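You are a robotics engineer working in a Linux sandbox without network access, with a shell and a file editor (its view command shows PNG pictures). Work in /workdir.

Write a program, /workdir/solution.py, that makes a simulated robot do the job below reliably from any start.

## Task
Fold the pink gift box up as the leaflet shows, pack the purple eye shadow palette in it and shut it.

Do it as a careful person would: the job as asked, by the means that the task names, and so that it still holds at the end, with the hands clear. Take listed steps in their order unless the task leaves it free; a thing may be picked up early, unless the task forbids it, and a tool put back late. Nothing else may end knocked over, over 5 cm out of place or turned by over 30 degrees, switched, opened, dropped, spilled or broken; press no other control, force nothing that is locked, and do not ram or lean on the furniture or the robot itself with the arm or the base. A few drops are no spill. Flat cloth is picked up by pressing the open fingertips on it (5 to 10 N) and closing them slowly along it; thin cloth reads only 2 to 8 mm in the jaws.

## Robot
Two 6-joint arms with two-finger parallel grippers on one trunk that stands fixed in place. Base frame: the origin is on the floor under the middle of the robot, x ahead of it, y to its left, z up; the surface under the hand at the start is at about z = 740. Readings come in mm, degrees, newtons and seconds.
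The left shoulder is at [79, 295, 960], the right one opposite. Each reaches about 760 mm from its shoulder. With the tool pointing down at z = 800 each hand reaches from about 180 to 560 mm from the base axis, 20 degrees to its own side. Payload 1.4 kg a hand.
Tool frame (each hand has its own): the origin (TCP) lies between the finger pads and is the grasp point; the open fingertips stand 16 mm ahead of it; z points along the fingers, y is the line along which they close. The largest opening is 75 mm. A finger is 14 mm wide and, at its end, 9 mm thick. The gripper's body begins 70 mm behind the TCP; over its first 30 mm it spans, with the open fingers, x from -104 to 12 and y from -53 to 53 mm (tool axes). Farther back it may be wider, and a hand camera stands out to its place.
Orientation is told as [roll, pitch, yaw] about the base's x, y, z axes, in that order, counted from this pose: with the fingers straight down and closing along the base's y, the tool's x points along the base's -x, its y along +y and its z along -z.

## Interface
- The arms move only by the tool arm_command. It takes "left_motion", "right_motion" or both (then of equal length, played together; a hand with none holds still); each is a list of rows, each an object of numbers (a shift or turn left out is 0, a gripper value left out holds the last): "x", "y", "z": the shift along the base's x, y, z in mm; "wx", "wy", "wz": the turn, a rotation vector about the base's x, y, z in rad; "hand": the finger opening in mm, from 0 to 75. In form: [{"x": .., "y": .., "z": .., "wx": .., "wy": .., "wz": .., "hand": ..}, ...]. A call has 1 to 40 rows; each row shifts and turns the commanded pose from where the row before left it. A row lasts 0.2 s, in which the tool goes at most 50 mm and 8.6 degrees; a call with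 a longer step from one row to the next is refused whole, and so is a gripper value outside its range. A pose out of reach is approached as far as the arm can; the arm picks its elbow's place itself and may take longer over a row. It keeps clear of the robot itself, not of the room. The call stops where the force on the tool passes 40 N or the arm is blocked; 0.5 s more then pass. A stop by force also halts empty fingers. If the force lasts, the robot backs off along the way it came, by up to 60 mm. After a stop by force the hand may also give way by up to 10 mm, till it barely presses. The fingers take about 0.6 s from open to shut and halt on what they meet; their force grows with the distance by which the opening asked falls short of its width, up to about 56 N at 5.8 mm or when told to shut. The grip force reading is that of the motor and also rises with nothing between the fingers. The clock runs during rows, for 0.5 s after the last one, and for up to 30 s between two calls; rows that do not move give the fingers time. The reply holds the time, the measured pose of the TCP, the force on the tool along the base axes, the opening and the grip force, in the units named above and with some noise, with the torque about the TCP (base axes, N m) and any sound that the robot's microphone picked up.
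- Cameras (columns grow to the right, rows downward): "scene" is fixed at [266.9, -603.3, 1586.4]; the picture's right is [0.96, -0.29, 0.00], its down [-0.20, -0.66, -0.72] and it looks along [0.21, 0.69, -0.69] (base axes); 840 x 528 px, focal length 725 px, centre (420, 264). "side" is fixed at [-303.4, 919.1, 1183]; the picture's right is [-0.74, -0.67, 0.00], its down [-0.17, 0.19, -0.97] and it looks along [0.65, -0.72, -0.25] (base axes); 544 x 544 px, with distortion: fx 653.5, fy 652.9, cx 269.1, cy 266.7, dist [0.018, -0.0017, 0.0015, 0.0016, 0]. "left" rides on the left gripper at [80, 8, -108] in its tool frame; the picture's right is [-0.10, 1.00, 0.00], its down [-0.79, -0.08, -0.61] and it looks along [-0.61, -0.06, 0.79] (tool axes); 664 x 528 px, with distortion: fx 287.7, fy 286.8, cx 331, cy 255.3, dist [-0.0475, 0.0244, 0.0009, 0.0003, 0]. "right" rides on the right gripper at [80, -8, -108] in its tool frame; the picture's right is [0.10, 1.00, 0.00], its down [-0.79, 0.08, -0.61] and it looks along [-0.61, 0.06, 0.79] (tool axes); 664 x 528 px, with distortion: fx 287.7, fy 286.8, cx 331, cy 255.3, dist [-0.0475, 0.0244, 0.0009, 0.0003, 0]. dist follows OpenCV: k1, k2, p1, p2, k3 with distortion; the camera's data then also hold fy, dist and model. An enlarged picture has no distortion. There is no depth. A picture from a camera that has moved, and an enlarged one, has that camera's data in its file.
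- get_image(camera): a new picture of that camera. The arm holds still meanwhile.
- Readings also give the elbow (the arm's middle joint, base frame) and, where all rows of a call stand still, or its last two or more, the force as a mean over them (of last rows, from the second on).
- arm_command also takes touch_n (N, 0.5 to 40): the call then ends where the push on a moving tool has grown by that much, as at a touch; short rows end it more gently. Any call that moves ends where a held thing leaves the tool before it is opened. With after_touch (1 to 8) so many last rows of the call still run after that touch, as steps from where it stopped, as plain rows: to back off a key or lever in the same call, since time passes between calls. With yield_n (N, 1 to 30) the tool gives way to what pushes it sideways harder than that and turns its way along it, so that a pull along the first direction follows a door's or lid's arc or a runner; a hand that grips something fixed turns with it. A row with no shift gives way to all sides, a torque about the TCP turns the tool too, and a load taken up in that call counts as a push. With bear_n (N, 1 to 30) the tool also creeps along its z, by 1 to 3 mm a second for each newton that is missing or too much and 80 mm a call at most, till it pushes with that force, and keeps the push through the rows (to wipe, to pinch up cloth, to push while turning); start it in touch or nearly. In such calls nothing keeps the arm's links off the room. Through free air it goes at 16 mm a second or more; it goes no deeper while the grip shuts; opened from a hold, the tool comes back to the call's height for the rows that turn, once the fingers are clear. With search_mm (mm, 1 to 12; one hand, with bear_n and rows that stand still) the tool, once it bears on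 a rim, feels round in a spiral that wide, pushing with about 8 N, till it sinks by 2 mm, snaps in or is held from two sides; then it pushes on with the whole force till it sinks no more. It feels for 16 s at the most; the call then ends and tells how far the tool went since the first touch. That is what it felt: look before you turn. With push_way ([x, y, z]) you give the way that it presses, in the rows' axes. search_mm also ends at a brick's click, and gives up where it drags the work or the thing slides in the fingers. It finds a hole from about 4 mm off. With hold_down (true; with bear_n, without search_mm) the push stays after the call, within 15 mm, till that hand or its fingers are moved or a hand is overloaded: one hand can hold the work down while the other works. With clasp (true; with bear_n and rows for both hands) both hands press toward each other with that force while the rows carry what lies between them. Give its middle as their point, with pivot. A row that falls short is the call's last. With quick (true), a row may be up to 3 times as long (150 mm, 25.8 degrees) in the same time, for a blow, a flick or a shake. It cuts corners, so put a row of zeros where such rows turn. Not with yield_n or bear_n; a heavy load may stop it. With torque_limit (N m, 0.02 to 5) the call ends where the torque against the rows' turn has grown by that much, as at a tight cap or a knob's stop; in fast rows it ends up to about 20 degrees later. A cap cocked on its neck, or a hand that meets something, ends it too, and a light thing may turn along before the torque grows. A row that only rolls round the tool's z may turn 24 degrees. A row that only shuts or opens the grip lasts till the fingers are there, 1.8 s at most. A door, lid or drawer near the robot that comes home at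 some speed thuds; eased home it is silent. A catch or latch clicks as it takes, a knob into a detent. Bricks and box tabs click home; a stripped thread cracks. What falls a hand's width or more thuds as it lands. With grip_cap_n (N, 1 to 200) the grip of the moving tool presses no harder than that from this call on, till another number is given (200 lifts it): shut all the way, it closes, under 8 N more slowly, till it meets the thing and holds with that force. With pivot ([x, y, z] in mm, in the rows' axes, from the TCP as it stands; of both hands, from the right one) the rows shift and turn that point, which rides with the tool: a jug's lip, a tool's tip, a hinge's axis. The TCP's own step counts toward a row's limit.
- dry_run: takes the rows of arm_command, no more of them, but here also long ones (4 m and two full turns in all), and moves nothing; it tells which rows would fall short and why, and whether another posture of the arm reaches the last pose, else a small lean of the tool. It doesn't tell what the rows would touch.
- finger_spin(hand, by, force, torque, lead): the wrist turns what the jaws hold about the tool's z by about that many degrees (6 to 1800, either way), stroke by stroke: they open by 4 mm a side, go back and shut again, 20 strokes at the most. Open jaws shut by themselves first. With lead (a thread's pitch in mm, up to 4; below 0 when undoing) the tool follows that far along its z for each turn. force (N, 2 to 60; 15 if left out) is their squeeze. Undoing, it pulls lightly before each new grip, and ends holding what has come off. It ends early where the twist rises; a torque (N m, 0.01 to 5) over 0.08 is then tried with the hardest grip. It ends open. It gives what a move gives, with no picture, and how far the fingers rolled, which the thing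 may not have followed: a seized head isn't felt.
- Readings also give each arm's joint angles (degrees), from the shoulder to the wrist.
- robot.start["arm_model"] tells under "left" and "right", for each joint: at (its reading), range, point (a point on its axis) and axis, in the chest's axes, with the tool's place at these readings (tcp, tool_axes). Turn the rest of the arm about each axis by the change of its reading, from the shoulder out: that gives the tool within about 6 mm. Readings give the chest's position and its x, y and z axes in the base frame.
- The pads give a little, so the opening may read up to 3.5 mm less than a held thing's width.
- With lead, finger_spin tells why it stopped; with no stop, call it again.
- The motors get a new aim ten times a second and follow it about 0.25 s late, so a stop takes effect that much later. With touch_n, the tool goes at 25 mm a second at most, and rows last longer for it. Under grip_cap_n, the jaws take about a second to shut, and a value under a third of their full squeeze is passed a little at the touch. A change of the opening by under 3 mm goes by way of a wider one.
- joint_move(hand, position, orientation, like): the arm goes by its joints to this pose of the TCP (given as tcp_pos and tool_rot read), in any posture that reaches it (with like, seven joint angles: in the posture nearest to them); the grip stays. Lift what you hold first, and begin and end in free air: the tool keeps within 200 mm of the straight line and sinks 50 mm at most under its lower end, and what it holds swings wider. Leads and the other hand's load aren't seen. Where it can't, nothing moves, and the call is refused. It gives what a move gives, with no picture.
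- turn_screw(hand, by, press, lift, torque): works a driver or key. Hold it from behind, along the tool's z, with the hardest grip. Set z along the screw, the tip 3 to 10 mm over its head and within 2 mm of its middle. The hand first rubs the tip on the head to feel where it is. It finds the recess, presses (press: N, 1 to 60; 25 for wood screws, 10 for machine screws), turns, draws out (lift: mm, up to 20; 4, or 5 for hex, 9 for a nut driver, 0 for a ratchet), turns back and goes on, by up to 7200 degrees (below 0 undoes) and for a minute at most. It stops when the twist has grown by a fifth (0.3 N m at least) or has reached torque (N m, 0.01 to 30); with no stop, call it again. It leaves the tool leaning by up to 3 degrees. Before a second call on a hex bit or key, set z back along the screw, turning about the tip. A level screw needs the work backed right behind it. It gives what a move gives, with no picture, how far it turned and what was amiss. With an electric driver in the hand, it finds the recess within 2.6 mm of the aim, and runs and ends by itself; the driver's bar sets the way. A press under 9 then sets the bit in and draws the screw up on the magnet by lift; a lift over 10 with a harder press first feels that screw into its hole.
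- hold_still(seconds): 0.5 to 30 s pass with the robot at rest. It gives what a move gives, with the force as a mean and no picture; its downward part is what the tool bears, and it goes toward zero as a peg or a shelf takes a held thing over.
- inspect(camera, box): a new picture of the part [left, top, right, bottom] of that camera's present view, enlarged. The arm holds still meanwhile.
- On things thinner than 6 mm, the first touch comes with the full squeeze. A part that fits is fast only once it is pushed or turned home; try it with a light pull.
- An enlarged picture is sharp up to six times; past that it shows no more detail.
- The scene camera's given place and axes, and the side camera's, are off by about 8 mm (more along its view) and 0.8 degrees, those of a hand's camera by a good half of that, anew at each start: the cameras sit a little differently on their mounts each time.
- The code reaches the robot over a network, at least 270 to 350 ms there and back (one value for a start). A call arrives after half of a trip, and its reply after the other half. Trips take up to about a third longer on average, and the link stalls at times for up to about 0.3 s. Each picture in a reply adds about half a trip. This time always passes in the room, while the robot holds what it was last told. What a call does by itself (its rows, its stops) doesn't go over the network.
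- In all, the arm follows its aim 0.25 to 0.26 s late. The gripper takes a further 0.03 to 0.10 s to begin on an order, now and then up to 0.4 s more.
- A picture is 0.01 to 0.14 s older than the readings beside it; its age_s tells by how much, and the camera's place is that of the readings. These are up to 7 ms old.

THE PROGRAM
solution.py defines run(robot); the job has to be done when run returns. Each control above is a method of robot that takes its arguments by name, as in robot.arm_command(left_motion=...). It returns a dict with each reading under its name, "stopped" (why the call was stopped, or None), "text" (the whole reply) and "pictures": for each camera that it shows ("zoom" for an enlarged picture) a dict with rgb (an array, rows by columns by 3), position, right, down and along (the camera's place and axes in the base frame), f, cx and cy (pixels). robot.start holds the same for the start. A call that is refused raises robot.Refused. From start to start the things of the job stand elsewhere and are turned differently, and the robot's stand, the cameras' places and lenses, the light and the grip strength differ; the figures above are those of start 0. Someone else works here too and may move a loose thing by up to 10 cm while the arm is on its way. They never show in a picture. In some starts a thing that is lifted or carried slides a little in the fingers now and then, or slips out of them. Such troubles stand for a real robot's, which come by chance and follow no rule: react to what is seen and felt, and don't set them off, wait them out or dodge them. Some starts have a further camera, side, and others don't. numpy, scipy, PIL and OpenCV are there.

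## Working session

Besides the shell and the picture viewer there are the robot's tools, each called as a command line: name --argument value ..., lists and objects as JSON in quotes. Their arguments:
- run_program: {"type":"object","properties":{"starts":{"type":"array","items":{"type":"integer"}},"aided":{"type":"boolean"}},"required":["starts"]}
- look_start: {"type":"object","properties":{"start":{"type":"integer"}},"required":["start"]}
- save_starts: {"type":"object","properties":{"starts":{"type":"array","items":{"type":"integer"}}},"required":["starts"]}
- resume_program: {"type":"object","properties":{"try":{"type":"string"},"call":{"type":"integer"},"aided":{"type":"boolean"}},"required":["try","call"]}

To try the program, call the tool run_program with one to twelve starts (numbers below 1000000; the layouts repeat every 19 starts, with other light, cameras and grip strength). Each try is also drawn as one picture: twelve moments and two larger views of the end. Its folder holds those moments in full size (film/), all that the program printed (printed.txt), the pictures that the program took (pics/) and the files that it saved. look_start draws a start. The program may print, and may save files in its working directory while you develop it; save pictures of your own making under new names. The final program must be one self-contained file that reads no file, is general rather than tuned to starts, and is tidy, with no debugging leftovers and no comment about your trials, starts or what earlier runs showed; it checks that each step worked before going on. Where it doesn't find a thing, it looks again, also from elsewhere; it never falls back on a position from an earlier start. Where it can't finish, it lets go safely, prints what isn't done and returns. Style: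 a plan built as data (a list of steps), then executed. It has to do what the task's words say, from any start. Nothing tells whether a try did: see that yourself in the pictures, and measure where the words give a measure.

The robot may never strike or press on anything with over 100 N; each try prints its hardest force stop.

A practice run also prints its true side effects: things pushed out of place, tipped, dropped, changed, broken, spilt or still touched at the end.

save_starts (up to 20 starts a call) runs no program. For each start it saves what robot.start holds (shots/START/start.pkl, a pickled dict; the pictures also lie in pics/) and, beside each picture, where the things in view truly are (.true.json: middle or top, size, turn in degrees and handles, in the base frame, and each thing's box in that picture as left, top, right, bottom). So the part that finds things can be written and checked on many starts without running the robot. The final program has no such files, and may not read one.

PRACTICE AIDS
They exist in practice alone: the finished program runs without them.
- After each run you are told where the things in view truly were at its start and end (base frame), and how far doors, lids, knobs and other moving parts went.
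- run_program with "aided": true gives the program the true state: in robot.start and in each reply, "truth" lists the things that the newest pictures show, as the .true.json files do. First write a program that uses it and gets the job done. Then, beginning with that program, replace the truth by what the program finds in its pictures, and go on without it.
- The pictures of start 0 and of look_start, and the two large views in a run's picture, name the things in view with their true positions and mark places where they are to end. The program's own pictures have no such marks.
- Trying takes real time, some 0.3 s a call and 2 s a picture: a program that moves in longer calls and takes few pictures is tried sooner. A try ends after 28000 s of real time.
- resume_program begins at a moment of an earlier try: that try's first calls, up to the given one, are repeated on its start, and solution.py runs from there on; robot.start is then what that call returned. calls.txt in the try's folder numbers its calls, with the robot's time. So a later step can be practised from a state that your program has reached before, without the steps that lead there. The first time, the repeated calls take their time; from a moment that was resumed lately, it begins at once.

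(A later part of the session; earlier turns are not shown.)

```bash
cd /workdir; cat vis.py xlib.py lab.py; cat /tmp/l2.py /tmp/g3.py /tmp/v1.py /tmp/v0.py
```

```text
import numpy as np, cv2
from scipy.optimize import least_squares
from xlib import *
ZB,ZT=0.7,2.3
def rv(w):
    return cv2.Rodrigues(np.asarray(w,float))[0]
def sym(*pts): return list(pts)+[(-x,y) for x,y in pts[::-1]]
def _panels():
    P={'base':(None,(0,0),(1,0),sym((76.5,-56.6),(76.5,56.6))),
       'front':('base',(0,-56.6),(-1,0),sym((77.8,-99.7),(77.8,-60.5),(76.5,-56.6))),
       'top':('front',(0,-99.7),(-1,0),sym((74,-106.3),(74,-99.7))),
       'inner':('top',(0,-106.3),(-1,0),sym((70.7,-146.9),(74,-106.3))),
       'back':('base',(0,56.6),(1,0),sym((76.5,56.6),(76.5,99.4))),
       'lid':('back',(0,99.4),(1,0),sym((72.3,99.4),(72.3,202.5))),
       'flap':('lid',(0,202.5),(1,0),sym((67,202.5),(55.2,236.7)))}
    for s,n in((1,'R'),(-1,'L')):
        m=lambda pts:[(s*x,y) for x,y in pts][::s]
        P['side'+n]=('base',(s*76.5,0),(0,-s),m([(76.5,-53.2),(119.5,-53.2),(119.5,53.2),(76.5,53.2)]))
        P['fear'+n]=('side'+n,(0,-53.2),(-1,0),m([(79.7,-108.8),(107.7,-108.8),(118,-89),(118,-53.2),(79.7,-53.2)]))
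        P['bear'+n]=('side'+n,(0,53.2),(1,0),m([(79.7,53.2),(118,53.2),(118,83),(107.3,103.2),(79.7,103.2)]))
        P['wing'+n]=('lid',(s*72,0),(0,-s),m([(72,105.5),(78,106.5),(86.3,112.3),(97,125),(107,143.7),(107,181.8),(72,195)]))
        P['tab'+n]=('inner',(0,0),(1,0),m([(26,-149.9),(58,-149.9),(59.5,-146.9),(24.5,-146.9)]))
    return P
PANELS=_panels(); NAMES=list(PANELS)
SLOTS=[[(s*24,-52),(s*60.3,-52),(s*60.3,-47.8),(s*24,-47.8)][::s] for s in(1,-1)]
def frames(ang):
    """4x4 pose of each panel in the box's frame"""
    F={}
    for n,(par,pt,ax,_) in PANELS.items():
        T=np.eye(4); a=ang.get(n,0.)
        if a:
            R=rv(np.radians(a)*A(ax[0],ax[1],0)); o=A(pt[0],pt[1],1.5); T[:3,:3]=R; T[:3,3]=o-R@o
        F[n]=T if par is None else F[par]@T
    return np.array([F[n] for n in NAMES])
def _planes(poly):
    p=np.array(poly,float); d=np.roll(p,-1,0)-p; n=np.c_[d[:,1],-d[:,0]]/np.linalg.norm(d,axis=1)[:,None]
    return np.vstack([np.c_[n,0*n[:,0]],[0,0,1],[0,0,-1]]),np.r_[(n*p).sum(1),ZT,-ZB]
PLANES=[_planes(PANELS[n][3]) for n in NAMES]
def cast(F,o,d):
    """first panel hit by rays o+t*d (box frame): distance, panel, face"""
    best=np.full(len(d),np.inf); who=np.full(len(d),-1); face=who.copy()
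    for i,(N,c) in enumerate(PLANES):
        R,t=F[i,:3,:3],F[i,:3,3]; ol=(o-t)@R; den=d@(R@N.T); num=c-N@ol
        den=np.where(np.abs(den)<1e-9,1e-9,den); tt=num/den
        ent=np.where(den<0,tt,-np.inf); tin=ent.max(1); tout=np.where(den>0,tt,np.inf).min(1)
        hit=(tin<tout)&(tin>0)&(tin<best)
        if i==0:
            q=ol+(d@R)*np.where(hit,tin,0)[:,None]; q2=ol+(d@R)*np.where(hit,tout,0)[:,None]
            ins=lambda q:(np.abs(np.abs(q[:,0])-42.15)<18.15)&(np.abs(q[:,1]+49.9)<2.1)
            hit&=~(ins(q)&ins(q2))
        best[hit]=tin[hit]; who[hit]=i; face[hit]=ent.argmax(1)[hit]
    return best,who,face
def _samples(step=5):
    out=[]
    for i,n in enumerate(NAMES):
        for poly in [PANELS[n][3]]+(SLOTS if i==0 else []):
            p=np.array(poly,float)
            for a,b in zip(p,np.roll(p,-1,0)):
                L=np.linalg.norm(b-a); k=max(1,int(round(L/step)))
                for u in (np.arange(k)+.5)/k:
                    for z in(ZB,ZT): out.append((i,*(a+u*(b-a)),z,*((b-a)/L),0))
    out=np.array(out); return out[:,0].astype(int),out[:,1:4],out[:,4:]
SP,SX,SD=_samples()
class View:
    def __init__(s,pic):
        s.f=A(pic['f'],pic.get('fy',pic['f'])); s.c=A(pic['cx'],pic['cy']); im=pic['rgb']
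        if 'dist' in pic:
            K=np.array([[s.f[0],0,s.c[0]],[0,s.f[1],s.c[1]],[0,0,1]]); im=cv2.undistort(im,K,np.array(pic['dist'],float))
        s.rgb=im; s.R=np.array([pic['right'],pic['down'],pic['along']],float).T; s.p=A(*pic['position'])
        u,_,vt=np.linalg.svd(s.R); s.R=u@vt
        b=cv2.GaussianBlur(im.astype(np.float32),(0,0),0.7); L=np.log(b+6); s.L=L
        s.g=L[...,0]+L[...,2]-2*L[...,1]; s.rb=L[...,0]-L[...,2]; s.v=b.max(2)
        S=np.clip((s.g-0.14)/0.2,-1,1); dark=np.clip((s.v-45)/25,0,1)
        s.S=np.where(S>0,S*np.clip((s.rb-0.02)/0.08,0,1)*np.maximum(dark,np.clip((s.g-0.25)/0.1,0,1)),S*np.clip((s.v-60)/25,0,1)).astype(np.float32)
    def proj(s,Pc): return s.c+s.f*Pc[...,:2]/Pc[...,2:]
    def rays(s,uv):
        d=np.c_[(uv-s.c)/s.f,np.ones(len(uv))]; return d/np.linalg.norm(d,axis=1)[:,None]
def samp(M,uv): return cv2.remap(M,uv[...,0].astype(np.float32),uv[...,1].astype(np.float32),cv2.INTER_LINEAR,borderValue=0)
def to_cam(F,R,p,idx,X): return (np.einsum('nij,nj->ni',F[idx,:3,:3],X)+F[idx,:3,3]-p)@R
def outline(v,F,R,p):
    """sample points on the outline of the box as seen by a camera at (R,p) in the box frame"""
    Pc=to_cam(F,R,p,SP,SX); k=np.where(Pc[:,2]>15)[0]; uv=v.proj(Pc[k]); h,w=v.S.shape
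    ok=(uv[:,0]>4)&(uv[:,1]>4)&(uv[:,0]<w-5)&(uv[:,1]<h-5); k,uv=k[ok],uv[ok]
    t=v.proj(to_cam(F,R,p,SP[k],SX[k]+SD[k]*0.1))-uv; t/=np.linalg.norm(t,axis=1)[:,None]+1e-9; n=np.c_[t[:,1],-t[:,0]]
    hit=lambda e:cast(F,p,v.rays(uv+e*n)@R.T)[1]>=0
    a,b=hit(0.15),hit(-0.15); n[a]*=-1; ok=(a!=b)&~hit(3)&hit(-3)
    return k[ok],uv[ok],n[ok]
def match(v,uv,n,reach):
    e=np.arange(-reach-3,reach+3.1,0.5); prof=samp(v.S,uv[:,None]+e[None,:,None]*n[:,None])
    cs=np.c_[np.zeros(len(uv)),np.cumsum(prof,1)]; j=np.arange(6,len(e)-6)
    ins=(cs[:,j]-cs[:,j-6])/6; out=(cs[:,j+7]-cs[:,j+1])/6
    sc=np.where((ins>0.35)&(out<-0.35),ins-out-0.3*np.abs(e[j])/reach,-9); b=sc.argmax(1); ok=sc.max(1)>0
    r=np.arange(len(uv)); w=prof[r[:,None],j[b][:,None]+np.arange(-5,6)]; hi=w[:,:3].max(1,keepdims=True); lo=w[:,-3:].min(1,keepdims=True)
    off=e[j[b]]-2.75+0.5*np.clip((w-lo)/(hi-lo+1e-6),0,1).sum(1)
    return ok,off
def fit(views,model,x0,sig,reaches=(30,15,8,4,3),mean=None):
    """model(x) -> (panel frames, [(R,p) of each view in the box frame])"""
    x=np.array(x0,float); mean=x.copy() if mean is None else mean; sig=np.array(sig,float)
    for reach in reaches:
        F,cams=model(x); C=[]; tot=0
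        for v,(R,p) in zip(views,cams):
            k,uv,n=outline(v,F,R,p); tot+=len(k)
            if len(k): ok,off=match(v,uv,n,reach); C.append((k[ok],n[ok],((uv*n).sum(1)+off)[ok]))
            else: C.append((k,n,np.zeros(0)))
        def res(x):
            F,cams=model(x)
            return np.concatenate([(v.proj(to_cam(F,R,p,SP[k],SX[k]))*n).sum(1)-t for v,(R,p),(k,n,t) in zip(views,cams,C)])
        for it in range(4):
            r=res(x); J=np.array([(res(x+np.eye(len(x))[i]*sig[i]*1e-3)-r)*1e3 for i in range(len(x))]).T
            c=max(0.8,reach/(2+2*it)); w=1/(1+(r/c)**2)/max(1.5,c)**2
            H=J.T@(J*w[:,None])+np.eye(len(x)); x=x-sig*np.linalg.solve(H,J.T@(w*r)+(x-mean)/sig)
    r=res(x)
    return x,dict(n=len(r),tot=tot,rms=float(np.sqrt(np.mean(np.minimum(r*r,4)))) if len(r) else 9,sd=sig*np.sqrt(np.diag(np.linalg.inv(H))),cov=np.linalg.inv(H)*np.outer(sig,sig),C=C,r=r)
def draw(v,F,R,p,scale=1):
    im=cv2.resize(np.ascontiguousarray(v.rgb[...,::-1]),None,fx=scale,fy=scale,interpolation=cv2.INTER_CUBIC)
    Pc=to_cam(F,R,p,SP,SX); k=Pc[:,2]>15; Pc=Pc[k]; d=np.linalg.norm(Pc,axis=1); t,_,_=cast(F,p,(Pc/d[:,None])@R.T)
    for u in v.proj(Pc[t>d-1.0]):
        if np.abs(u).max()<3000: cv2.circle(im,tuple(np.round((u+.5)*scale-.5).astype(int)),1,(0,255,0),-1)
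    return im
import numpy as np, cv2, time, pickle
from scipy.spatial.transform import Rotation as Ro
R0=np.diag([-1.,1,-1])
def rot(rpy): return Ro.from_euler('xyz',rpy,degrees=True).as_matrix()@R0
def Rz(a): return Ro.from_euler('z',a,degrees=True).as_matrix()
def Rx(a): return Ro.from_euler('x',a,degrees=True).as_matrix()
def Ry(a): return Ro.from_euler('y',a,degrees=True).as_matrix()
def A(*a): return np.array(a,float)
def proj(pic,p):
    d=np.array(p)-pic['position']; z=d@pic['along']
    return pic['cx']+pic['f']*(d@pic['right'])/z, pic['cy']+pic['f']*(d@pic['down'])/z
LOG=[]
class X:
    def __init__(s,robot):
        s.r=robot; s.last=robot.start; s.p={}; s.R={}; s.truth={}; s.cams=dict(robot.start.get('pictures',{}))
        s.upd(robot.start)
        for h in('left','right'): s.sync(h)
    def sync(s,h): s.p[h]=A(*s.last[h+'_tcp_pos']); s.R[h]=rot(s.last[h+'_tool_rot'])
    def upd(s,r):
        if 'left_tcp_pos' in r: s.last=r
        for t in r.get('truth',[]): s.truth[t['name'].replace('pink gift box ','').replace('pink gift box','box')]=t
    def mp(s,h): return A(*s.last[h+'_tcp_pos'])
    def mR(s,h): return rot(s.last[h+'_tool_rot'])
    def F(s,h): return A(*s.last.get(h+'_mean force',s.last[h+'_ft_force']))
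    def path(s,h,poses,step=25,hand=None,tip=A(0,0,0),**k):
        rows=[]; p,R=s.p[h],s.R[h]
        for q,Q in poses:
            Q=R if Q is None else Q
            q=q-Q@tip; w=Ro.from_matrix(Q@R.T).as_rotvec()
            n=int(max(1,np.ceil(np.linalg.norm(q-p)/step),np.ceil(np.linalg.norm(w)/0.13)))
            p0,Ra=p+R@tip,R
            for i in range(1,n+1):
                Ri=Ro.from_rotvec(w*i/n).as_matrix()@Ra; pi=p0+(q+Q@tip-p0)*i/n-Ri@tip
                if margin(h,pi,Ri)<1 and i==n: print('!! reach',h,pi.round())
                d=dict(zip(['x','y','z','wx','wy','wz'],map(float,np.r_[pi-p,w/n])))
                if hand is not None: d['hand']=float(hand)
                rows.append(d); p,R=pi,Ri
        for i in range(0,len(rows),40):
            r=s.r.arm_command(**{h+'_motion':rows[i:i+40]},**k); s.upd(r)
            LOG.append((h,{a:b for a,b in r.items() if a not in('pictures','truth')},p,R))
            if r['stopped'] or 'short' in r['text']: print('STOP',[l for l in r['text'].split('\n') if not l.startswith(('left_','right_','chest'))]); s.sync(h); return r
        s.p[h],s.R[h]=p,R
        return r
    def go(s,h,p,R=None,**k): return s.path(h,[(p,R)],**k)
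    def by(s,h,d,**k): return s.go(h,s.p[h]+d,**k)
    def ang(s,*ns): return [s.truth[n]['now'] if n in s.truth else None for n in ns]
    def box(s):
        b=s.truth['box']; return A(*b['centre'][:2],740),Rz(b['yaw'])
    def zoom(s,cam,p,h=60):
        u,v=proj(s.cams[cam],p); r=s.r.inspect(camera=cam,box=[int(u-h*1.59),int(v-h),int(u+h*1.59),int(v+h)]); s.upd(r); return r
    def pic(s,cam): r=s.r.get_image(camera=cam); s.upd(r); return r

SG={'left':-1,'right':1}
LO=A(-148,-88,2,-88,-88,-118); HI=A(148,118,175,88,88,118)
def qread(h,j): s=SG[h]; return A(s*j[0],j[1],j[3],j[4],s*(j[5]-90),s*j[6])
def fk(h,q,full=False):
    Z=Rz(q[0]); e=lambda a: Z@A(np.sin(np.radians(a)),0,np.cos(np.radians(a)))
    p1=A(60,-300*SG[h],960); p2=p1+20*e(90); p3=p2+264*e(q[1]); p4=p3+252.2*e(q[1]+q[2]-13.76); pt=q[1]+q[2]+q[3]; p5=p4+74*e(pt)
    R5=Z@Ry(pt); R=R5@Rx(q[4])@Rz(q[5]); p=p5+R@A(44,0,166.3)
    if full: return p,R,[p1,p2,p3,p4,p5,p5],[A(0,0,1),Z[:,1],Z[:,1],Z[:,1],R5[:,0],R[:,2]]
    return p,R
def ik(h,p,R):
    w=p-R@A(44,0,166.3)-A(60,-300*SG[h],960); az=np.degrees(np.arctan2(w[1],w[0]))
    pt,b,c=Ro.from_matrix(Rz(-az)@R).as_euler('YXZ',degrees=True); pt%=360
    r=np.hypot(w[0],w[1])-20-74*np.sin(np.radians(pt)); z=w[2]-74*np.cos(np.radians(pt)); d=np.hypot(r,z)
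    ce=(d*d-264**2-252.2**2)/(2*264*252.2)
    if abs(ce)>1: return None
    el=np.arccos(ce); q2=np.degrees(np.arctan2(r,z)-np.arctan2(252.2*np.sin(el),264+252.2*np.cos(el))); q3=np.degrees(el)+13.76
    return A(az,q2,q3,pt-q2-q3,b,c)
def margin(h,p,R):
    q=ik(h,p,R)
    return -99 if q is None else min((q-LO).min(),(HI-q).min(),q[2]-25)
def jac(h,q):
    p,R,P,ax=fk(h,q,True); return np.array([np.r_[np.cross(a,p-o),a] for o,a in zip(P,ax)]).T
"""my own small physics stand-in for the robot (development only)"""
import numpy as np, mujoco, cv2
from scipy.spatial.transform import Rotation as Rot
from core import *
import vis
LONG={'sideL':'left side','sideR':'right side','fearL':'left front ear','fearR':'right front ear','bearL':'left back ear','bearR':'right back ear','front':'front wall','top':'wall top','inner':'inner wall','back':'back wall','lid':'lid','flap':'lid flap','wingL':'left lid wing','wingR':'right lid wing'}
CREASE={'side':106,'fear':38,'bear':38,'front':153,'top':178,'inner':148,'back':153,'lid':145,'flap':134,'wing':90}
S=lambda *a:' '.join('%.6f'%(x/1000) for x in np.ravel(a))
def build(mu,mut,mup):
    assets=[]
    def mesh(n,pts): assets.append('<mesh name="%s" vertex="%s"/>'%(n,S(pts))); return n
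    def panel(n,org):
        par,pt,ax,poly=vis.PANELS[n]; p=np.array(poly,float)
        if n=='base': p=p*[.985,.98]
        if n[:4]=='side': p=p*[1,.99]
        o=vec(pt[0],pt[1],0)*(np.abs(np.array([ax[1],ax[0],0])))
        a=cv2.contourArea(p.astype(np.float32))
        pts=[(x-o[0],y-o[1],z) for x,y in p for z in(-1.5,1.5)]
        if n[1:4]=='ear': pts=[(x,y,z*.15 if abs(x)<80 else z) for x,y,z in pts]+[(x*1.12,y,z) for x,y,z in pts if abs(x)<80]
        g='<geom name="%s" type="mesh" mesh="%s" mass="%f" class="card"/>'%(n,mesh(n,pts),a*0.55e-6)
        kids=''.join(panel(k,o) for k in vis.PANELS if vis.PANELS[k][0]==n and k[:3]!='tab')
        j='<freejoint name="box"/>' if par is None else '<joint name="%s" axis="%d %d 0" range="-60 180" stiffness="1" frictionloss="%f" damping="%f" armature="2e-5"/>'%(n,*ax,1e-4*min(153,CREASE[n.rstrip('LR')]),3e-5*CREASE[n.rstrip('LR')])
        return '<body name="%s" pos="%s">%s%s%s</body>'%(n,S(o-org),j,g,kids)
    def arm(h):
        s=-1 if h=='left' else 1; fl=np.radians([.2,.6,.55,.6,.3,.25])*[80,80,80,10,10,10]*.6
        J=lambda i,ax,ref=0:'<joint name="%s%d" axis="%s" ref="%f" frictionloss="%f" damping="%f" armature="%f" solimpfriction=".999 .9999 .001" solreffriction=".004 1"/>'%(h,i,ax,ref,fl[i],[5,5,5,1.,1.,.6][i],[.03,.03,.03,.002,.002,.002][i])
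        I=lambda m,z:'<inertial pos="0 0 %f" mass="%f" diaginertia=".002 .002 .001"/>'%(z,m)
        def finger(k,n):
            gs=''.join(f'<geom name="{h}{n}{i}" type="box" size="{S((x1-x0)/2,t/2,(z1-z0)/2)}" pos="{S((x0+x1)/2,k*t/2,-(z0+z1)/2)}" class="hand"/>' for i,(z0,z1,x0,x1,t) in enumerate(((0,9.3,-7,7,8),(9.3,28,-31,7,8.5),(28,47,-50,8,13),(47,66,-72,10,15),(66,86,-104,12,15.5))))
            return f'<body name="{h}{n}" gravcomp="1"><joint name="{h}{n}" type="slide" axis="0 {k} 0" range="-.003 .0378" damping="150" armature=".2"/><inertial pos="0 0 -.04" mass=".07" diaginertia="1e-4 1e-4 1e-4"/>{gs}</body>'
        hand=f'''<body name="{h}hand" pos="{S(44,0,182.3)}" gravcomp="1">{I(.4,-.11)}<geom name="{h}body" type="box" size="{S(58,50,15)}" pos="{S(-46,0,-101)}" class="hand"/><geom name="{h}motor" type="cylinder" size="{S(34,45)}" pos="{S(-44,0,-160)}" class="hand"/><geom name="{h}cam" type="box" size="{S(22,22,20)}" pos="{S(88,-8*s,-138)}" class="hand"/>{finger(1,'A')}{finger(-1,'B')}</body>'''
        b=lambda pos,j,i,inner,g='':'<body pos="%s" gravcomp="1">%s%s%s%s</body>'%(S(*pos),j,i,g,inner)
        cap=lambda L,r,n:f'<geom name="{h}{n}" type="capsule" fromto="0 0 0 0 0 {L/1000}" size="{r/1000}" class="hand"/>'
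        return b((60,-300*s,960),J(0,'0 0 1'),I(.3,0),b((20,0,0),J(1,'0 1 0'),I(1.2,.13),b((0,0,264),J(2,'0 1 0',13.76),I(1,.12),b((0,0,252.2),J(3,'0 1 0',-13.76),I(.45,.04),b((0,0,74),J(4,'1 0 0'),I(.4,0),b((0,0,0),J(5,'0 0 1'),I(.1,.02),hand)),cap(74,35,'wrist')),cap(252,32,'fore'))))
    box=panel('base',vec(0,0,0)); arms=arm('left').replace('class="hand"','class="handL"')+arm('right').replace('class="hand"','class="handR"')
    act=''.join(f'<position joint="{h}{i}" kp="{k}"/>' for h in HANDS for i,k in enumerate([80,80,80,10,10,10]))+''.join(f'<position joint="{h}A" kp="{2*2*9700}" forcerange="-112 112"/>' for h in HANDS)
    eq=''.join(f'<joint joint1="{h}A" joint2="{h}B" solref=".003 1" solimp=".99 .999 .001"/>' for h in HANDS)
    eq+=''.join(f'<joint name="latch{n}" joint1="{n}" polycoef="1.5708 0 0 0 0" active="false" solref=".01 1" solimp=".99 .999 .001"/>' for n in('front','top','inner'))
    return f'''<mujoco><option timestep=".001" cone="elliptic" impratio="10" integrator="implicitfast"/><default><geom solref=".003 1" solimp=".98 .999 .0005"/>
<default class="card"><geom friction="{mup}" contype="1" conaffinity="7"/></default><default class="handL"><geom friction="{mu}" contype="2" conaffinity="5" mass="0"/></default><default class="handR"><geom friction="{mu}" contype="4" conaffinity="3" mass="0"/></default></default>
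<asset>{''.join(assets)}</asset><worldbody><geom name="table" type="plane" size="2 2 .1" pos="0 0 .74" priority="1" friction="{mut}" conaffinity="7"/>{box}<body name="pal" pos="0.4 -0.6 .749"><freejoint name="pal"/><geom name="pal" type="box" size=".048 .027 .009" mass=".08" class="card"/></body>{arms}</worldbody><equality>{eq}</equality><actuator>{act}</actuator></mujoco>'''
class Lab:
    class Refused(Exception): pass
    def __init__(s,box,ang={},k=0.003,My=.002,mu=.7,mut=.45,mup=.65,q0=None):
        s.m=m=mujoco.MjModel.from_xml_string(build(mu,mut,mup)); s.d=d=mujoco.MjData(m); s.names=list(LONG)
        s.ix=np.array([m.joint(n).qposadr[0] for n in s.names]); s.rest=np.array([float(ang.get(n,0)) for n in s.names]); s.peak=np.where(s.rest>18,s.rest/.59,np.where(s.rest>1,s.rest+13,0)); s.jid=[m.joint(n).id for n in s.names]; s.My=np.array([My*CREASE[n.rstrip('LR')] for n in s.names])
        for n in s.names: m.jnt_stiffness[m.joint(n).id]=k*CREASE[n.rstrip('LR')]; d.joint(n).qpos=np.radians(ang.get(n,0))
        s.place('box',box,741.5)
        s.arm={}; s.cmd={}; s.asked={h:75. for h in HANDS}; s.set=dict(s.asked); s.cap={h:200 for h in HANDS}; s.log=[]; s.latched=False; s.frames=[]; s.worst={}
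        for i,h in enumerate(HANDS):
            a=Arm.__new__(Arm); a.root=shift(60,300 if h=='left' else -300,960); s.arm[h]=a
            s.cmd[h]=shift(280,330 if h=='left' else -330,930)@DOWN@inv(TIP); q=np.radians(a.solve(s.cmd[h]@TIP))
            for j in range(6): d.joint(h+str(j)).qpos=q[j]
            d.ctrl[6*i:6*i+6]=q; d.joint(h+'A').qpos=d.joint(h+'B').qpos=d.ctrl[12+i]=.0375
        s.run(.2); d.time=0; s.start=s.reply()
    def place(s,n,p,z): s.d.joint(n).qpos=np.r_[p[0]/1000,p[1]/1000,z/1000,np.cos(np.radians(p[2])/2),0,0,np.sin(np.radians(p[2])/2)]
    def width(s,h): return 1000*float(s.d.joint(h+'A').qpos[0]+s.d.joint(h+'B').qpos[0])
    def q(s,h): return np.degrees([s.d.joint(h+str(j)).qpos[0] for j in range(6)])
    def angles(s): return dict(zip(s.names,np.degrees(s.d.qpos[s.ix])))
    def run(s,t,aims=None):
        d=s.d; n=int(round(t/.01)); c0=d.ctrl[:12].copy()
        for k in range(n):
            if aims is not None: d.ctrl[:12]=c0+(aims-c0)*(k+1)/n
            for i,h in enumerate(HANDS):
                w=s.width(h); tgt=s.asked[h] if s.asked[h]>0 else -4.; v=1.25 if s.cap[h]>60 or tgt>s.set[h] else .22
                s.set[h]=max(s.set[h]+np.clip(tgt-s.set[h],-v,v),w-min(s.cap[h]*.65,56)/9.7); d.ctrl[12+i]=s.set[h]/2000
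            a=np.degrees(d.qpos[s.ix]); s.peak=P=np.maximum(s.peak,a); over=np.maximum(P-14,0)
            fast=np.maximum(14,.42*P+8*np.minimum(1,over/25)); slow=np.maximum(13,.41*P)
            s.rest=np.maximum(s.rest,a-fast); s.rest+=np.clip(np.where(a-s.rest>9,P-slow-s.rest,0),0,None)*.01/3*(over>0); s.rest=np.minimum(s.rest,a+fast)
            s.m.qpos_spring[s.ix]=np.radians(s.rest); s.m.jnt_stiffness[s.jid]=s.My*(.76+.24*np.exp(-over/12))/np.radians(fast)
            if not s.latched and a[6]>80 and abs(a[7]+a[8]-180)<6 and abs(a[7]-90)<12:
                s.latched=True; d.eq_active[2:5]=1; s.log.append('click')
            mujoco.mj_step(s.m,d,10)
    def contacts(s,least=.5):
        out={}; f=np.zeros(6)
        for i,c in enumerate(s.d.contact):
            mujoco.mj_contactForce(s.m,s.d,i,f); k=tuple(sorted((s.m.geom(c.geom1).name,s.m.geom(c.geom2).name))); out[k]=out.get(k,0)+f[0]
        return {'-'.join(k).replace('left','l').replace('right','r'):round(v,1) for k,v in out.items() if v>least and not('table' in k and ('base' in k or 'pal' in k))}
    def pose(s,n):
        b=s.d.body(n); T=shift(*(b.xpos*1000)); T[:3,:3]=b.xmat.reshape(3,3); return T
    def reply(s):
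        r=dict(stopped=None,text='\n'.join(s.log),clock=round(s.d.time,1),pictures={},heard='click' if 'click' in s.log else None); s.log=[]
        for i,h in enumerate(HANDS):
            q=s.q(h); g=-1 if h=='left' else 1; T=s.arm[h].chain(q)[6]@inv(TIP)
            r[h+'_joint angles']=[g*q[0],q[1],0,q[2],q[3],g*q[4]+90,g*q[5]]; r[h+'_tcp_pos']=list(T[:3,3])
            r[h+'_tool_rot']=list(Rot.from_matrix((T@inv(DOWN))[:3,:3]).as_euler('xyz',degrees=True)); r[h+'_grip_width']=max(0,s.width(h)); r[h+'_grasp_force']=max(0,-s.d.actuator_force[12+i]/2)
        yaw=lambda T:np.degrees(np.arctan2(T[1,0],T[0,0])); B=s.pose('base'); P=s.pose('pal')
        r['truth']=[dict(name='pink gift box',centre=B[:3,3],yaw=yaw(B),tilt=np.degrees(np.arccos(min(1,B[2,2])))),dict(name='purple eye shadow palette',centre=P[:3,3],yaw=yaw(P))]+[dict(name='pink gift box '+LONG[n],now=round(a,1)) for n,a in s.angles().items()]
        return r
    def arm_command(s,left_motion=None,right_motion=None,grip_cap_n=None,**k):
        mo={'left':left_motion,'right':right_motion}
        for h in HANDS:
            if mo[h] and grip_cap_n: s.cap[h]=grip_cap_n
        for j in range(len(left_motion or right_motion)):
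            aims=s.d.ctrl[:12].copy()
            for i,h in enumerate(HANDS):
                if not mo[h]: continue
                row=mo[h][j]; v=vec(*(row.get(c,0) for c in('x','y','z','wx','wy','wz')))
                if np.linalg.norm(v[:3])>50 or np.linalg.norm(v[3:])>np.radians(8.6): raise s.Refused('row too long %s'%row)
                T=twist(np.r_[0,0,0,np.degrees(v[3:])])@s.cmd[h]; T[:3,3]=s.cmd[h][:3,3]+v[:3]; s.cmd[h]=T
                aims[6*i:6*i+6]=np.radians(s.arm[h].solve(T@TIP)); s.asked[h]=row.get('hand',s.asked[h])
            s.run(.2,aims); s.watch()
        s.run(.4); s.watch(); return s.reply()
    def watch(s):
        for h in HANDS:
            lag=np.linalg.norm((s.arm[h].chain(s.q(h))[6]@inv(TIP))[:3,3]-s.cmd[h][:3,3])
            if lag>108 and not any('lag' in l for l in s.log): s.log.append('%s lag %.0f'%(h,lag))
        for k,v in s.contacts(.05).items():
            if any(w in k for w in('body','motor','cam','wrist','fore')) and k not in s.worst: s.worst[k]=v; s.log.append('HIT %s %s'%(k,v))
        s.frames.append((s.d.time,s.d.qpos.copy(),s.angles(),s.contacts()))
    def hold_still(s,seconds): s.run(min(seconds,4)); return s.reply()
    def dry_run(s,**k): return dict(text='')
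    def get_image(s,camera): return s.reply()
    def trace(s,names,t0=0,t1=1e9,every=1):
        for t,_,a,c in [f for f in s.frames if t0<=f[0]<=t1][::every]: print('%5.1f'%t,' '.join('%s=%.0f'%(n,a[n]) for n in names),' '.join('%s:%s'%kv for kv in c.items()))
    def picture(s,times,view,half=(110,70),scale=2,cols=4,out='/tmp/m.png',low=12,skip=()):
        """view: frame whose x is right and z up; parallel rays along its +y"""
        d=mujoco.MjData(s.m); ims=[]
        for t in times:
            f=min(s.frames,key=lambda f:abs(f[0]-t)); d.qpos[:]=f[1]; mujoco.mj_kinematics(s.m,d); polys=[]
            for g in range(s.m.ngeom):
                n=s.m.geom(g).name; ty=s.m.geom_type[g]; sz=s.m.geom_size[g]
                if ty==0 or any(k in n for k in skip): continue
                if ty==7: i=s.m.geom_dataid[g]; P=s.m.mesh_vert[s.m.mesh_vertadr[i]:][:s.m.mesh_vertnum[i]]
                elif ty==6: P=np.array([(x,y,z) for x in(-1,1) for y in(-1,1) for z in(-1,1)])*sz
                else: P=np.array([(sz[0]*np.cos(a),sz[0]*np.sin(a),z*sz[1]) for a in np.arange(8)*np.pi/4 for z in(-1,1)])
                P=apply(inv(view),(P@d.geom_xmat[g].reshape(3,3).T+d.geom_xpos[g])*1000); polys.append((n,P))
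            im=np.full((2*half[1]*scale,2*half[0]*scale,3),255,np.uint8)
            px=lambda P:np.round(np.c_[P[:,0]+half[0],2*half[1]-low-P[:,2]]*scale).astype(np.int32)
            for n,P in sorted(polys,key=lambda p:-p[1][:,1].mean()):
                col=(200,0,0) if n[:4]=='left' else (0,130,0) if n[:5]=='right' else (0,0,230) if n[-1] not in 'LR' else (200,120,230)
                cv2.polylines(im,[cv2.convexHull(px(P))],True,col,1,cv2.LINE_AA)
            cv2.putText(im,'%.1f'%f[0],(3,14),0,.45,(0,0,0),1); im[:,-1]=0; im[-1]=0; ims.append(im)
        while len(ims)%cols: ims.append(ims[0]*0+255)
        cv2.imwrite(out,np.vstack([np.hstack(ims[i:i+cols]) for i in range(0,len(ims),cols)]))
def lab(box,ang={},err=0,seed=0,**k):
    import dev
    sim=Lab(box,ang,**k); robot=dev.Spy(sim); body=Body(robot); rs=np.random.RandomState(seed)
    for a in body.arms.values():
        a.cal=np.zeros(24); a.cal[12:15]=rs.randn(3)*err; a.cal[3:6]=rs.randn(3)*err*.1; a.resync(); a.lost=False; a.opening=75
    return sim,robot,body
import sys; sys.path.insert(0,'/workdir')
from labjob import *
def test(flap=60,echo=True,kw={},**k):
    dev.ECHO=echo
    a=dict(sideL=89,sideR=89,fearL=89,fearR=89,bearL=90,bearR=90,front=90,top=90,inner=90,wingL=96,wingR=96,flap=flap,back=47)
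    sim,job=lab(LID,a,pal=LID,**k); sim.place('pal',LID,752.2); sim.run(.3); job.eyes.tell()
    try: job.close(**kw); r=''
    except Trouble as e: r=e
    sim.run(2); A=sim.angles(); print(flap,k,kw,r,{n:round(A[n]) for n in('back','lid','flap')},(job.body.robot.box()-LID).round()); return sim,job
if __name__=='__main__':
    test(mu=.5)
    for k in(dict(mu=.4),dict(mu=.7),dict(mu=.5,My=.0015),dict(mu=.5,My=.0026)): test(echo=False,**k)
    for seed in range(1,5): test(flap=(55,68)[seed%2],echo=False,mu=.5,err=1.5,seed=seed)
import sys; sys.path.insert(0,'/workdir')
from ghost import *
import json,glob
for n in (1,7,8,13):
    T={}
    for f in glob.glob('/workdir/shots/%d/pics/*.true.json'%n):
        d=json.load(open(f))
        for t in (d if isinstance(d,list) else d.get('things',d)): T.setdefault(t['name'],t)
    pal=T['purple eye shadow palette']; pal=vec(*pal['centre'][:2],pal['yaw']); sh=T.get('folded lilac t-shirt')
    b=Ghost(R0()); b.least=(99,''); b.w=53; e=Eyes(b); e.box=LID; e.palette=pal; j=G(b,e)
    for h in HANDS: b.arms[h].goal=REST[h]
    y=sh['centre'][1]+143 if sh and sh['centre'][1]<0 else -400
    def room(p):
        P=corners(p,PALETTE); return min(P[:,1].min()-y,max(555,sh['centre'][0]+224 if sh else 0)-P[:,0].max(),P[:,0].min()-290)
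    e.room=room; out=''
    if not j.palette_clear():
        try: j.park_palette(); out='-> %s clear %.0f room %.0f'%(e.palette,clearance(e.palette),room(e.palette))
        except Trouble as x: out=x
    print(n,pal.round(),round(clearance(pal)),out,j.palette_clear(),sh and sh['size'])
import sys; sys.path.insert(0,'/workdir')
from dev import *
st=pickle.load(open('shots/10/start.pkl','rb'))
arms={h:Arm(h,st) for h in HANDS}
pts=np.vstack([apply(flat(p),[(x,y,z) for x in(-120,120) for y in(-110,105) for z in(0,45)]+[(x,y,0) for x in(-70,70) for y in(-150,237)]) for p in(SIDES,LEFT_EAR,BACK_EARS,LID)])
circ=np.array([(350+200*cosd(a),145+200*sind(a),740) for a in range(0,360,15)])
lid=apply(flat(LID),[(x,y,z) for x in(-75,75) for y,z in((150,150),(60,150),(190,70))])
def rep(h,T):
    a=arms[h]; C=T@a.mount; print(h,'margin %.0f'%a.margin(T),'cam',C[:3,3].round(),C[:3,2].round(2),'q',a.solve(T).round())
    for n,P in(('box',pts),('circ',circ),('lid',lid),('pal',np.array([(x,y,750) for x in(400,560) for y in(-260,-100)]))):
        Q=apply(inv(C),P); uv=(331,255)+287*Q[:,:2]/Q[:,2:]; print('  ',n,uv.min(0).round(),uv.max(0).round())
for h in HANDS: rep(h,REST[h])
rep('left',shift(330,290,985)@rz(-76)@ry(-40)@DOWN)
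rep('left',shift(330,290,965)@rz(-76)@ry(-10)@DOWN)
rep('left',shift(340,300,985)@rz(-80)@ry(-8)@DOWN)
rep('right',shift(305,-215,965)@rz(76)@ry(-28)@DOWN)
rep('right',shift(330,-190,955)@rz(80)@ry(-18)@DOWN)
import sys; sys.path.insert(0,'/workdir')
from dev import *
L=pickle.load(open('runs/043_start10/looks.pkl','rb'))
print([l['call'] for l in L], L[0]['views'][0][0].shape, L[0]['views'][0][1:3])
def mk(t):
    rgb,f,c,R,p=t
    v=View(dict(rgb=rgb,f=f[0],fy=f[1],cx=c[0],cy=c[1],right=R[:,0],down=R[:,1],along=R[:,2],position=p)); return v
ims=[]
for l in L:
    if l['call'] in(69,140,189,254,306,436):
        B=inv(flat(l['box'])); F=frames(l['angles'])
        for t in l['views']:
            v=mk(t); ims.append(cv2.resize(draw(v,F,B[:3,:3]@v.R,apply(B,v.p)),(500,398),interpolation=cv2.INTER_AREA))
cv2.imwrite('/tmp/m.png',np.vstack([np.hstack(ims[i:i+4]) for i in range(0,12,4)]))
```

```bash
cd /workdir; cut -c1-170 runs/044_start7/say.txt | head -190
```

```text
0 step find the blank
3 step slide the blank to the middle
   7 press [ 1. 76. -2.] tilt -0 F [-0.  0. -9.] w 0.0 g 26 
   8 dragged [51. 33. -1.] tilt 1 F [ 2. -3. -9.] w 0.0 g 26 
12 step measure the arms
   holder left low z 1.5 F [ 0. -1. -7.]
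   holder left low z 0.7 F [  1.  -1. -14.]
   holder left low z 0.1 F [  1.  -1. -23.]
   holder right low z 1.8 F [ 0. -0. -7.]
   holder right low z 3.2 F [  0.  -0. -14.]
   holder right low z 4.0 F [ -0.  -1. -22.]
66 cal 24 2.1 [328.4 163.6 -97.4] [0.3 0.2 0.2 0.5 0.7 0.2] [   5.    3.   15.   69.   46.   50. -167.] [  5.   3.  11.  35.  51.  50. -55.]
   LOOK 72 t=155 [333. 156. -99.] 
72 step put the palette aside
72 park [530. -70. 100.] 15.394815846865498
   77 grip [2. 1. 2.] tilt 0 F [-0.  0.  0.] w 53.4 g 25 
   LOOK 88 t=194 [333. 156. -99.] 
88 step fold the first side up
   92 shut [12.  2. -0.] tilt -2 F [ -2.  -1. -25.] w 60.6 g 12 sL=0.3
   93 roll [ 8.  3. 14.] tilt 21 F [ -2.  -1. -19.] w 56.7 g 12 sL=35.7
   LOOK 100 t=221 [334. 157. -99.] sideL=13 sideR=0
100 step fold the first side up
   104 shut [11.  1. -0.] tilt -2 F [ -2.  -1. -24.] w 62.1 g 9 sL=13.7
   105 roll [-1.  3. 18.] tilt 34 F [ -3.  -1. -18.] w 42.5 g 3 sL=80.3
   LOOK 110 t=249 [333. 156. -99.] sideL=44 sideR=0
110 step fold the first side up
   NOTE 113 ['stopped in row 9 (left hand): the force on the tool passed its limit at 40 N (the readings are from after the ']
113 TROUBLE a move was stopped
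   LOOK 118 t=268 [333. 143. -98.] sideL=44 sideR=0
118 step fold the first side up
   121 over [-22.   2.   8.] tilt 21 F [ -2.  -1. -19.] w 21.1 g 4 sL=136.4
   LOOK 128 t=302 [333. 142. -98.] sideL=81 sideR=0
128 move [382. 113.  45.]
   LOOK 136 t=327 [353.  95. -13.] sideR=0
136 move [382. 113.  45.]
   LOOK 144 t=348 [387. 102.  43.] sideR=0
144 step fold the right side up
   148 shut [14. -5.  0.] tilt -2 F [ -2.  -1. -23.] w 58.2 g 10 sR=0.2
   149 roll [10. -6. 13.] tilt 21 F [ -2.  -1. -18.] w 54.9 g 13 sR=34.4
   LOOK 154 t=371 [388. 101.  43.] sideR=12
154 step fold the right side up
   158 shut [12. -4. -0.] tilt -2 F [ -2.  -1. -23.] w 58.1 g 11 sR=12.6
   159 roll [ 3. -5. 18.] tilt 33 F [ -4.  -1. -16.] w 43.0 g 6 sR=64.3
   LOOK 164 t=394 [377.  91.  42.] sideR=30
164 step fold the right side up
   168 shut [-6. -5.  0.] tilt -5 F [ -0.  -1. -24.] w 13.9 g 11 sR=85.0
168 TROUBLE the fingers missed the edge
   LOOK 173 t=416 [367.  77.  41.] sideR=45
173 move [382. 113.  45.]
   LOOK 184 t=440 [388. 105.  43.] sideR=44
184 step fold the right side up
   187 over [-22.  -3.   7.] tilt 19 F [ -2.  -1. -17.] w 21.5 g 9 sR=136.1
   LOOK 194 t=473 [387. 104.  43.] sideR=81
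194 move [340.  48.  23.]
   LOOK 204 t=496 [343.  41.  21.] fearL=-0
204 step turn the left front ear in
   209 pinch [-81. -94.  18.] tilt 3 F [-1. -1.  1.] w 1.6 g 38 fL=1.4 sL=86.3
   210 bent [-50. -22.  20.] tilt 3 F [ 0. -0.  1.] w 1.9 g 38 fL=133.9 sL=87.8
   holder left low z 2.3 F [  1.  -2. -16.]
   LOOK 217 t=547 [341.  41.  21.] fearL=79
217 move [336.  44.  16.]
   LOOK 228 t=570 [339.  35.  14.] fearR=-0
228 step turn the right front ear in
   234 pinch [ 79. -96.  18.] tilt -3 F [ 0.  0. -1.] w 1.2 g 52 fR=2.3 sR=86.7
   235 bent [ 48. -23.  20.] tilt -2 F [-0. -1.  2.] w 1.2 g 51 fR=134.5 sR=88.0
   holder left low z 2.0 F [  1.  -3. -17.]
   LOOK 242 t=617 [343.  35.  15.] fearR=79
242 move [370. 108. -13.]
   LOOK 251 t=638 [371. 100. -15.] bearL=-0
251 step turn the left back ear in
   255 pinch [-81.  95.  23.] tilt 4 F [ 0. -0. -2.] w 1.9 g 51 bearL=0.8 sL=86.5
   256 bent [-62.  13.  25.] tilt 2 F [ 1.  0. -3.] w 1.9 g 51 bearL=154.6 sL=88.5
   holder right low z 1.1 F [ -0.  -1. -12.]
   LOOK 263 t=688 [367. 100. -15.] bearL=92
263 step turn the right back ear in
   269 pinch [ 78. 106.  21.] tilt -4 F [ 1.  0. -2.] w 1.5 g 51 bearR=0.3 sR=85.9
   270 bent [53.  6. 23.] tilt -3 F [-0. -0. -0.] w 1.5 g 51 bearR=152.9 sR=87.0
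   holder right low z 1.0 F [ -0.  -1. -13.]
   LOOK 277 t=733 [367. 100. -15.] bearR=91
277 step lift the inner wall
   281 shut [17.  2.  0.] tilt -2 F [ -1.   1. -21.] w 60.3 g 11 inner=0.4 top=1.0 front=-0.1
   282 roll [10.  1. 18.] tilt 27 F [ -3.   1. -17.] w 49.8 g 6 inner=26.7 top=15.9 front=0.0
   NOTE 283 ['stopped in row 1 (left hand): the force on the tool passed its limit at 40 N (the readings are from after the ']
   LOOK 287 t=759 [382. 110. -19.] front=-0 top=2 inner=7
287 step lift the inner wall
   291 shut [18.  2.  1.] tilt -2 F [ -1.   1. -23.] w 59.4 g 10 inner=8.0 top=1.6 front=-0.1
   292 roll [13.  2. 16.] tilt 26 F [ -3.   1. -16.] w 46.9 g 8 inner=36.4 top=13.6 front=0.3
   LOOK 297 t=785 [397. 117. -24.] front=-0 top=2 inner=13
297 move [370. 108. -13.]
   LOOK 305 t=805 [373.  99. -15.] front=0 top=2 inner=13
305 step raise the front wall
   holder left low z 0.7 F [  1.  -0. -20.]
   309 up [-27.   2. 106.] tilt -56 F [-3.  0. -2.] w 54.3 g 0 inner=20.2 fL=88.5 fR=88.5 top=7.7 front=86.0
   LOOK 316 t=846 [373.  99. -15.] front=48 top=4 inner=15
316 move [376.  50.  -5.]
   LOOK 324 t=866 [379.  41.  -7.] front=48 top=4 inner=15
324 step crease the top of the front wall
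   330 pinch [25. -8. 31.] tilt -25 F [ 0. -0. -2.] w 2.6 g 51 inner=1.7 top=11.8 front=52.0
   331 bent 112 [ 48. -10.   8.] tilt 22 F [  2.   0. -14.] w 2.1 g 51 inner=2.7 top=100.6 front=22.8
   LOOK 337 t=901 [377.  41.  -7.] front=36 top=58 inner=8
337 step roll the inner wall over the ears
   344 curl [-8. -0. 40.] tilt -52 F [-6. -0. -2.] w 40.5 g 2 inner=12.3 fL=100.3 fR=98.4 sL=76.3 sR=77.5 top=58.8 front=84.7
   345 curl [-15.   0.  40.] tilt -17 F [  0.  -0. -13.] w 33.6 g 1 inner=22.7 fL=112.2 fR=109.8 sL=85.4 sR=85.3 top=68.1 front=91.5
   348 curl [-7. -1.  1.] tilt 0 F [ 0. -0. -4.] w 29.9 g 1 inner=64.9 fL=89.4 fR=89.4 sL=88.9 sR=88.9 top=87.8 front=87.9
   NOTE 351 ['heard: click, click']
   354 clinch [-6.  2.  8.] tilt -0 F [ 0. -0.  0.] w 13.0 g 0 inner=96.4 top=82.6 front=89.4
   LOOK 360 t=957 [379.  42.  -7.] front=89 top=83 inner=96
360 step press the front wall home
   363 press [-8.  1. 45.] tilt -0 F [  1.  -0. -24.] w 0.1 g 40 inner=88.7 top=90.4 front=89.5
   LOOK 368 t=977 [379.  42.  -7.] front=89 top=91 inner=88
368 step crease the left wing
   NOTE 371 ['stopped in row 4 (left hand): the force on the tool passed its limit at 40 N (the readings are from after the ']
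   372 shut [3. 1. 0.] tilt -2 F [ -3.   1. -25.] w 61.8 g 14 wingL=0.9
   373 roll [ 3. -1. 11.] tilt 17 F [ -2.   0. -21.] w 58.4 g 10 wingL=36.7
   LOOK 378 t=1010 [377.  43.  -7.] wingL=13
378 step crease the left wing
   382 shut [5. 2. 0.] tilt -2 F [ -3.   0. -23.] w 58.9 g 10 wingL=14.0
   383 roll [-7. -0. 15.] tilt 34 F [ -3.   0. -17.] w 31.0 g 0 wingL=104.0
   LOOK 388 t=1041 [376.  43.  -7.] wingL=56
388 step crease the left wing
   391 over [-29.  -2.   6.] tilt 21 F [ -2.   1. -20.] w 18.3 g 0 wingL=161.9
   LOOK 398 t=1072 [375.  43.  -7.] wingL=97
398 step crease the right wing
   402 shut [10. -4. -1.] tilt -1 F [ -1.  -0. -22.] w 51.4 g 10 wingR=2.1
402 TROUBLE the fingers missed the edge
   LOOK 407 t=1091 [366.  40.  -5.] wingR=-0
407 step crease the right wing
   411 shut [10. -4. -1.] tilt -1 F [ -1.  -1. -22.] w 52.4 g 9 wingR=2.2
411 TROUBLE the fingers missed the edge
   NOTE 412 ['stopped in row 2 (left hand): the force on the tool passed its limit at 40 N (the readings are from after the ']
   LOOK 416 t=1108 [359.  39.  -4.] wingR=0
416 move [376.  50.  -5.]
   LOOK 424 t=1128 [379.  40.  -7.] wingR=0
424 step crease the right wing
   428 shut [13. -4. -1.] tilt -1 F [ -1.  -0. -23.] w 51.3 g 10 wingR=2.4
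428 TROUBLE the fingers missed the edge
   LOOK 433 t=1148 [366.  40.  -6.] wingR=0
433 step crease the right wing
   437 shut [14. -5. -0.] tilt -1 F [ -1.  -0. -23.] w 48.9 g 11 wingR=2.1
437 TROUBLE the fingers missed the edge
   LOOK 442 t=1167 [357.  40.  -6.] wingR=-0
442 move [376.  50.  -5.]
   LOOK 452 t=1190 [380.  40.  -7.] wingR=-0
452 step crease the right wing
   456 shut [16. -5.  1.] tilt -0 F [ -1.  -0. -24.] w 41.9 g 12 wingR=2.6
456 TROUBLE the fingers missed the edge
   LOOK 461 t=1209 [374.  37.  -6.] wingR=-0
461 step crease the right wing
   465 shut [12. -5. -0.] tilt -1 F [ -1.  -0. -24.] w 56.3 g 10 wingR=1.3
   466 roll [ 4. -5.  9.] tilt 18 F [ -1.  -0. -19.] w 42.2 g 0 wingR=11.4
   LOOK 471 t=1231 [374.  37.  -6.] wingR=11
471 step crease the right wing
   475 shut [13. -6. -0.] tilt -1 F [ -1.  -0. -23.] w 54.9 g 11 wingR=13.4
   NOTE 476 ['stopped in row 14 (left hand): the arm was blocked (hand on something outside); the commanded pose is now the ']
   476 roll [-2. -6. 18.] tilt 34 F [0. 0. 0.] w 18.6 g 13 wingR=70.4
   LOOK 481 t=1254 [360.  36.  -5.] wingR=49
481 move [376.  50.  -5.]
   LOOK 490 t=1275 [379.  39.  -7.] wingR=49
490 step crease the right wing
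   493 over [-30.  -2.   6.] tilt 21 F [ -2.  -1. -16.] w 18.8 g 0 wingR=161.0
   LOOK 500 t=1306 [378.  39.  -7.] wingR=96
500 step crease the flap
   504 shut [ 4.  1. -0.] tilt -2 F [ -2.  -1. -24.] w 62.6 g 11 flap=0.9
   505 roll [ 0.  2. 10.] tilt 16 F [ -1.  -1. -20.] w 59.1 g 14 flap=35.0
   LOOK 510 t=1331 [379.  41.  -7.] flap=12
510 step crease the flap
   514 shut [ 3. -1. -1.] tilt -2 F [ -2.  -1. -24.] w 62.3 g 11 flap=12.3
   515 roll [-13.   1.  14.] tilt 32 F [ -3.  -1. -16.] w 36.7 g 0 flap=99.6
   LOOK 520 t=1362 [378.  42.  -7.] flap=49
520 step crease the flap
   523 over [-25.   2.   9.] tilt 19 F [ -1.  -1. -18.] w 37.4 g 1 flap=111.9
   LOOK 530 t=1396 [379.  43.  -7.] flap=66
530 step raise the back wall
   532 pinch [151.  -0.  12.] tilt -25 F [-0.  0. -1.] w 1.2 g 51 back=-0.0 lid=-0.0 flap=65.3 bearL=90.2 bearR=89.3
   535 up 55 [ 77.   2. 131.] tilt 21 F [-1. -0.  2.] w 1.2 g 51 back=47.5 lid=11.0 flap=52.3 bearL=90.2 bearR=89.3
   538 free [124.   1. 119.] tilt 4 F [ 0. -0.  2.] w 39.4 g 0 back=21.2 lid=0.5 flap=60.3 bearL=90.2 bearR=89.3
   LOOK 542 t=1434 [379.  43.  -6.] back=21 lid=0 flap=60
542 step stand the back wall up
   546 upright [ -3.   1. 109.] tilt -45 F [-3.  0. -2.] w 0.3 g 39 back=89.5 lid=7.9 flap=60.3 bearL=90.2 bearR=89.5
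   549 free [121.   1. 102.] tilt -45 F [0. 0. 0.] w 0.3 g 40 back=47.0 lid=0.9 flap=60.3 bearL=90.2 bearR=89.5
   LOOK 553 t=1479 [380.  42.  -6.] back=47 lid=1 flap=60
553 step pack the palette
   558 grip [1. 1. 0.] tilt 0 F [ 0. -0. -1.] w 53.3 g 24 
   LOOK 567 t=1516 [380.  42.  -6.] 
567 step shut the lid
574 lower [ 3. -3.] [4. 1.] [-2.9 -6. ] [ -0.1 -14.9] 90.6 66.1 60.3 [1. 1.]
   579 before [-127.   -2.   80.] tilt 28 F [ 0. -0. -1.] w 0.0 g 36 back=90.6 lid=66.6 flap=60.3 wingL=96.1 wingR=95.9
580 tuck [ 2. -4.] [-5.  3.] [-6.  -3.7] [10.3 -6.2] 90.4 71.9 79.4 [1. 1.]
581 sink [9. 2.] [ 0. 13.] [ -7.6 -11.1] [11.6 -7.1] 85.2 78.3 71.0 [2. 0.]
582 in [ 4. -2.] [3. 1.] [-2.5 -9.4] [-1.   1.3] 90.6 81.9 50.0 [2. 0.]
```

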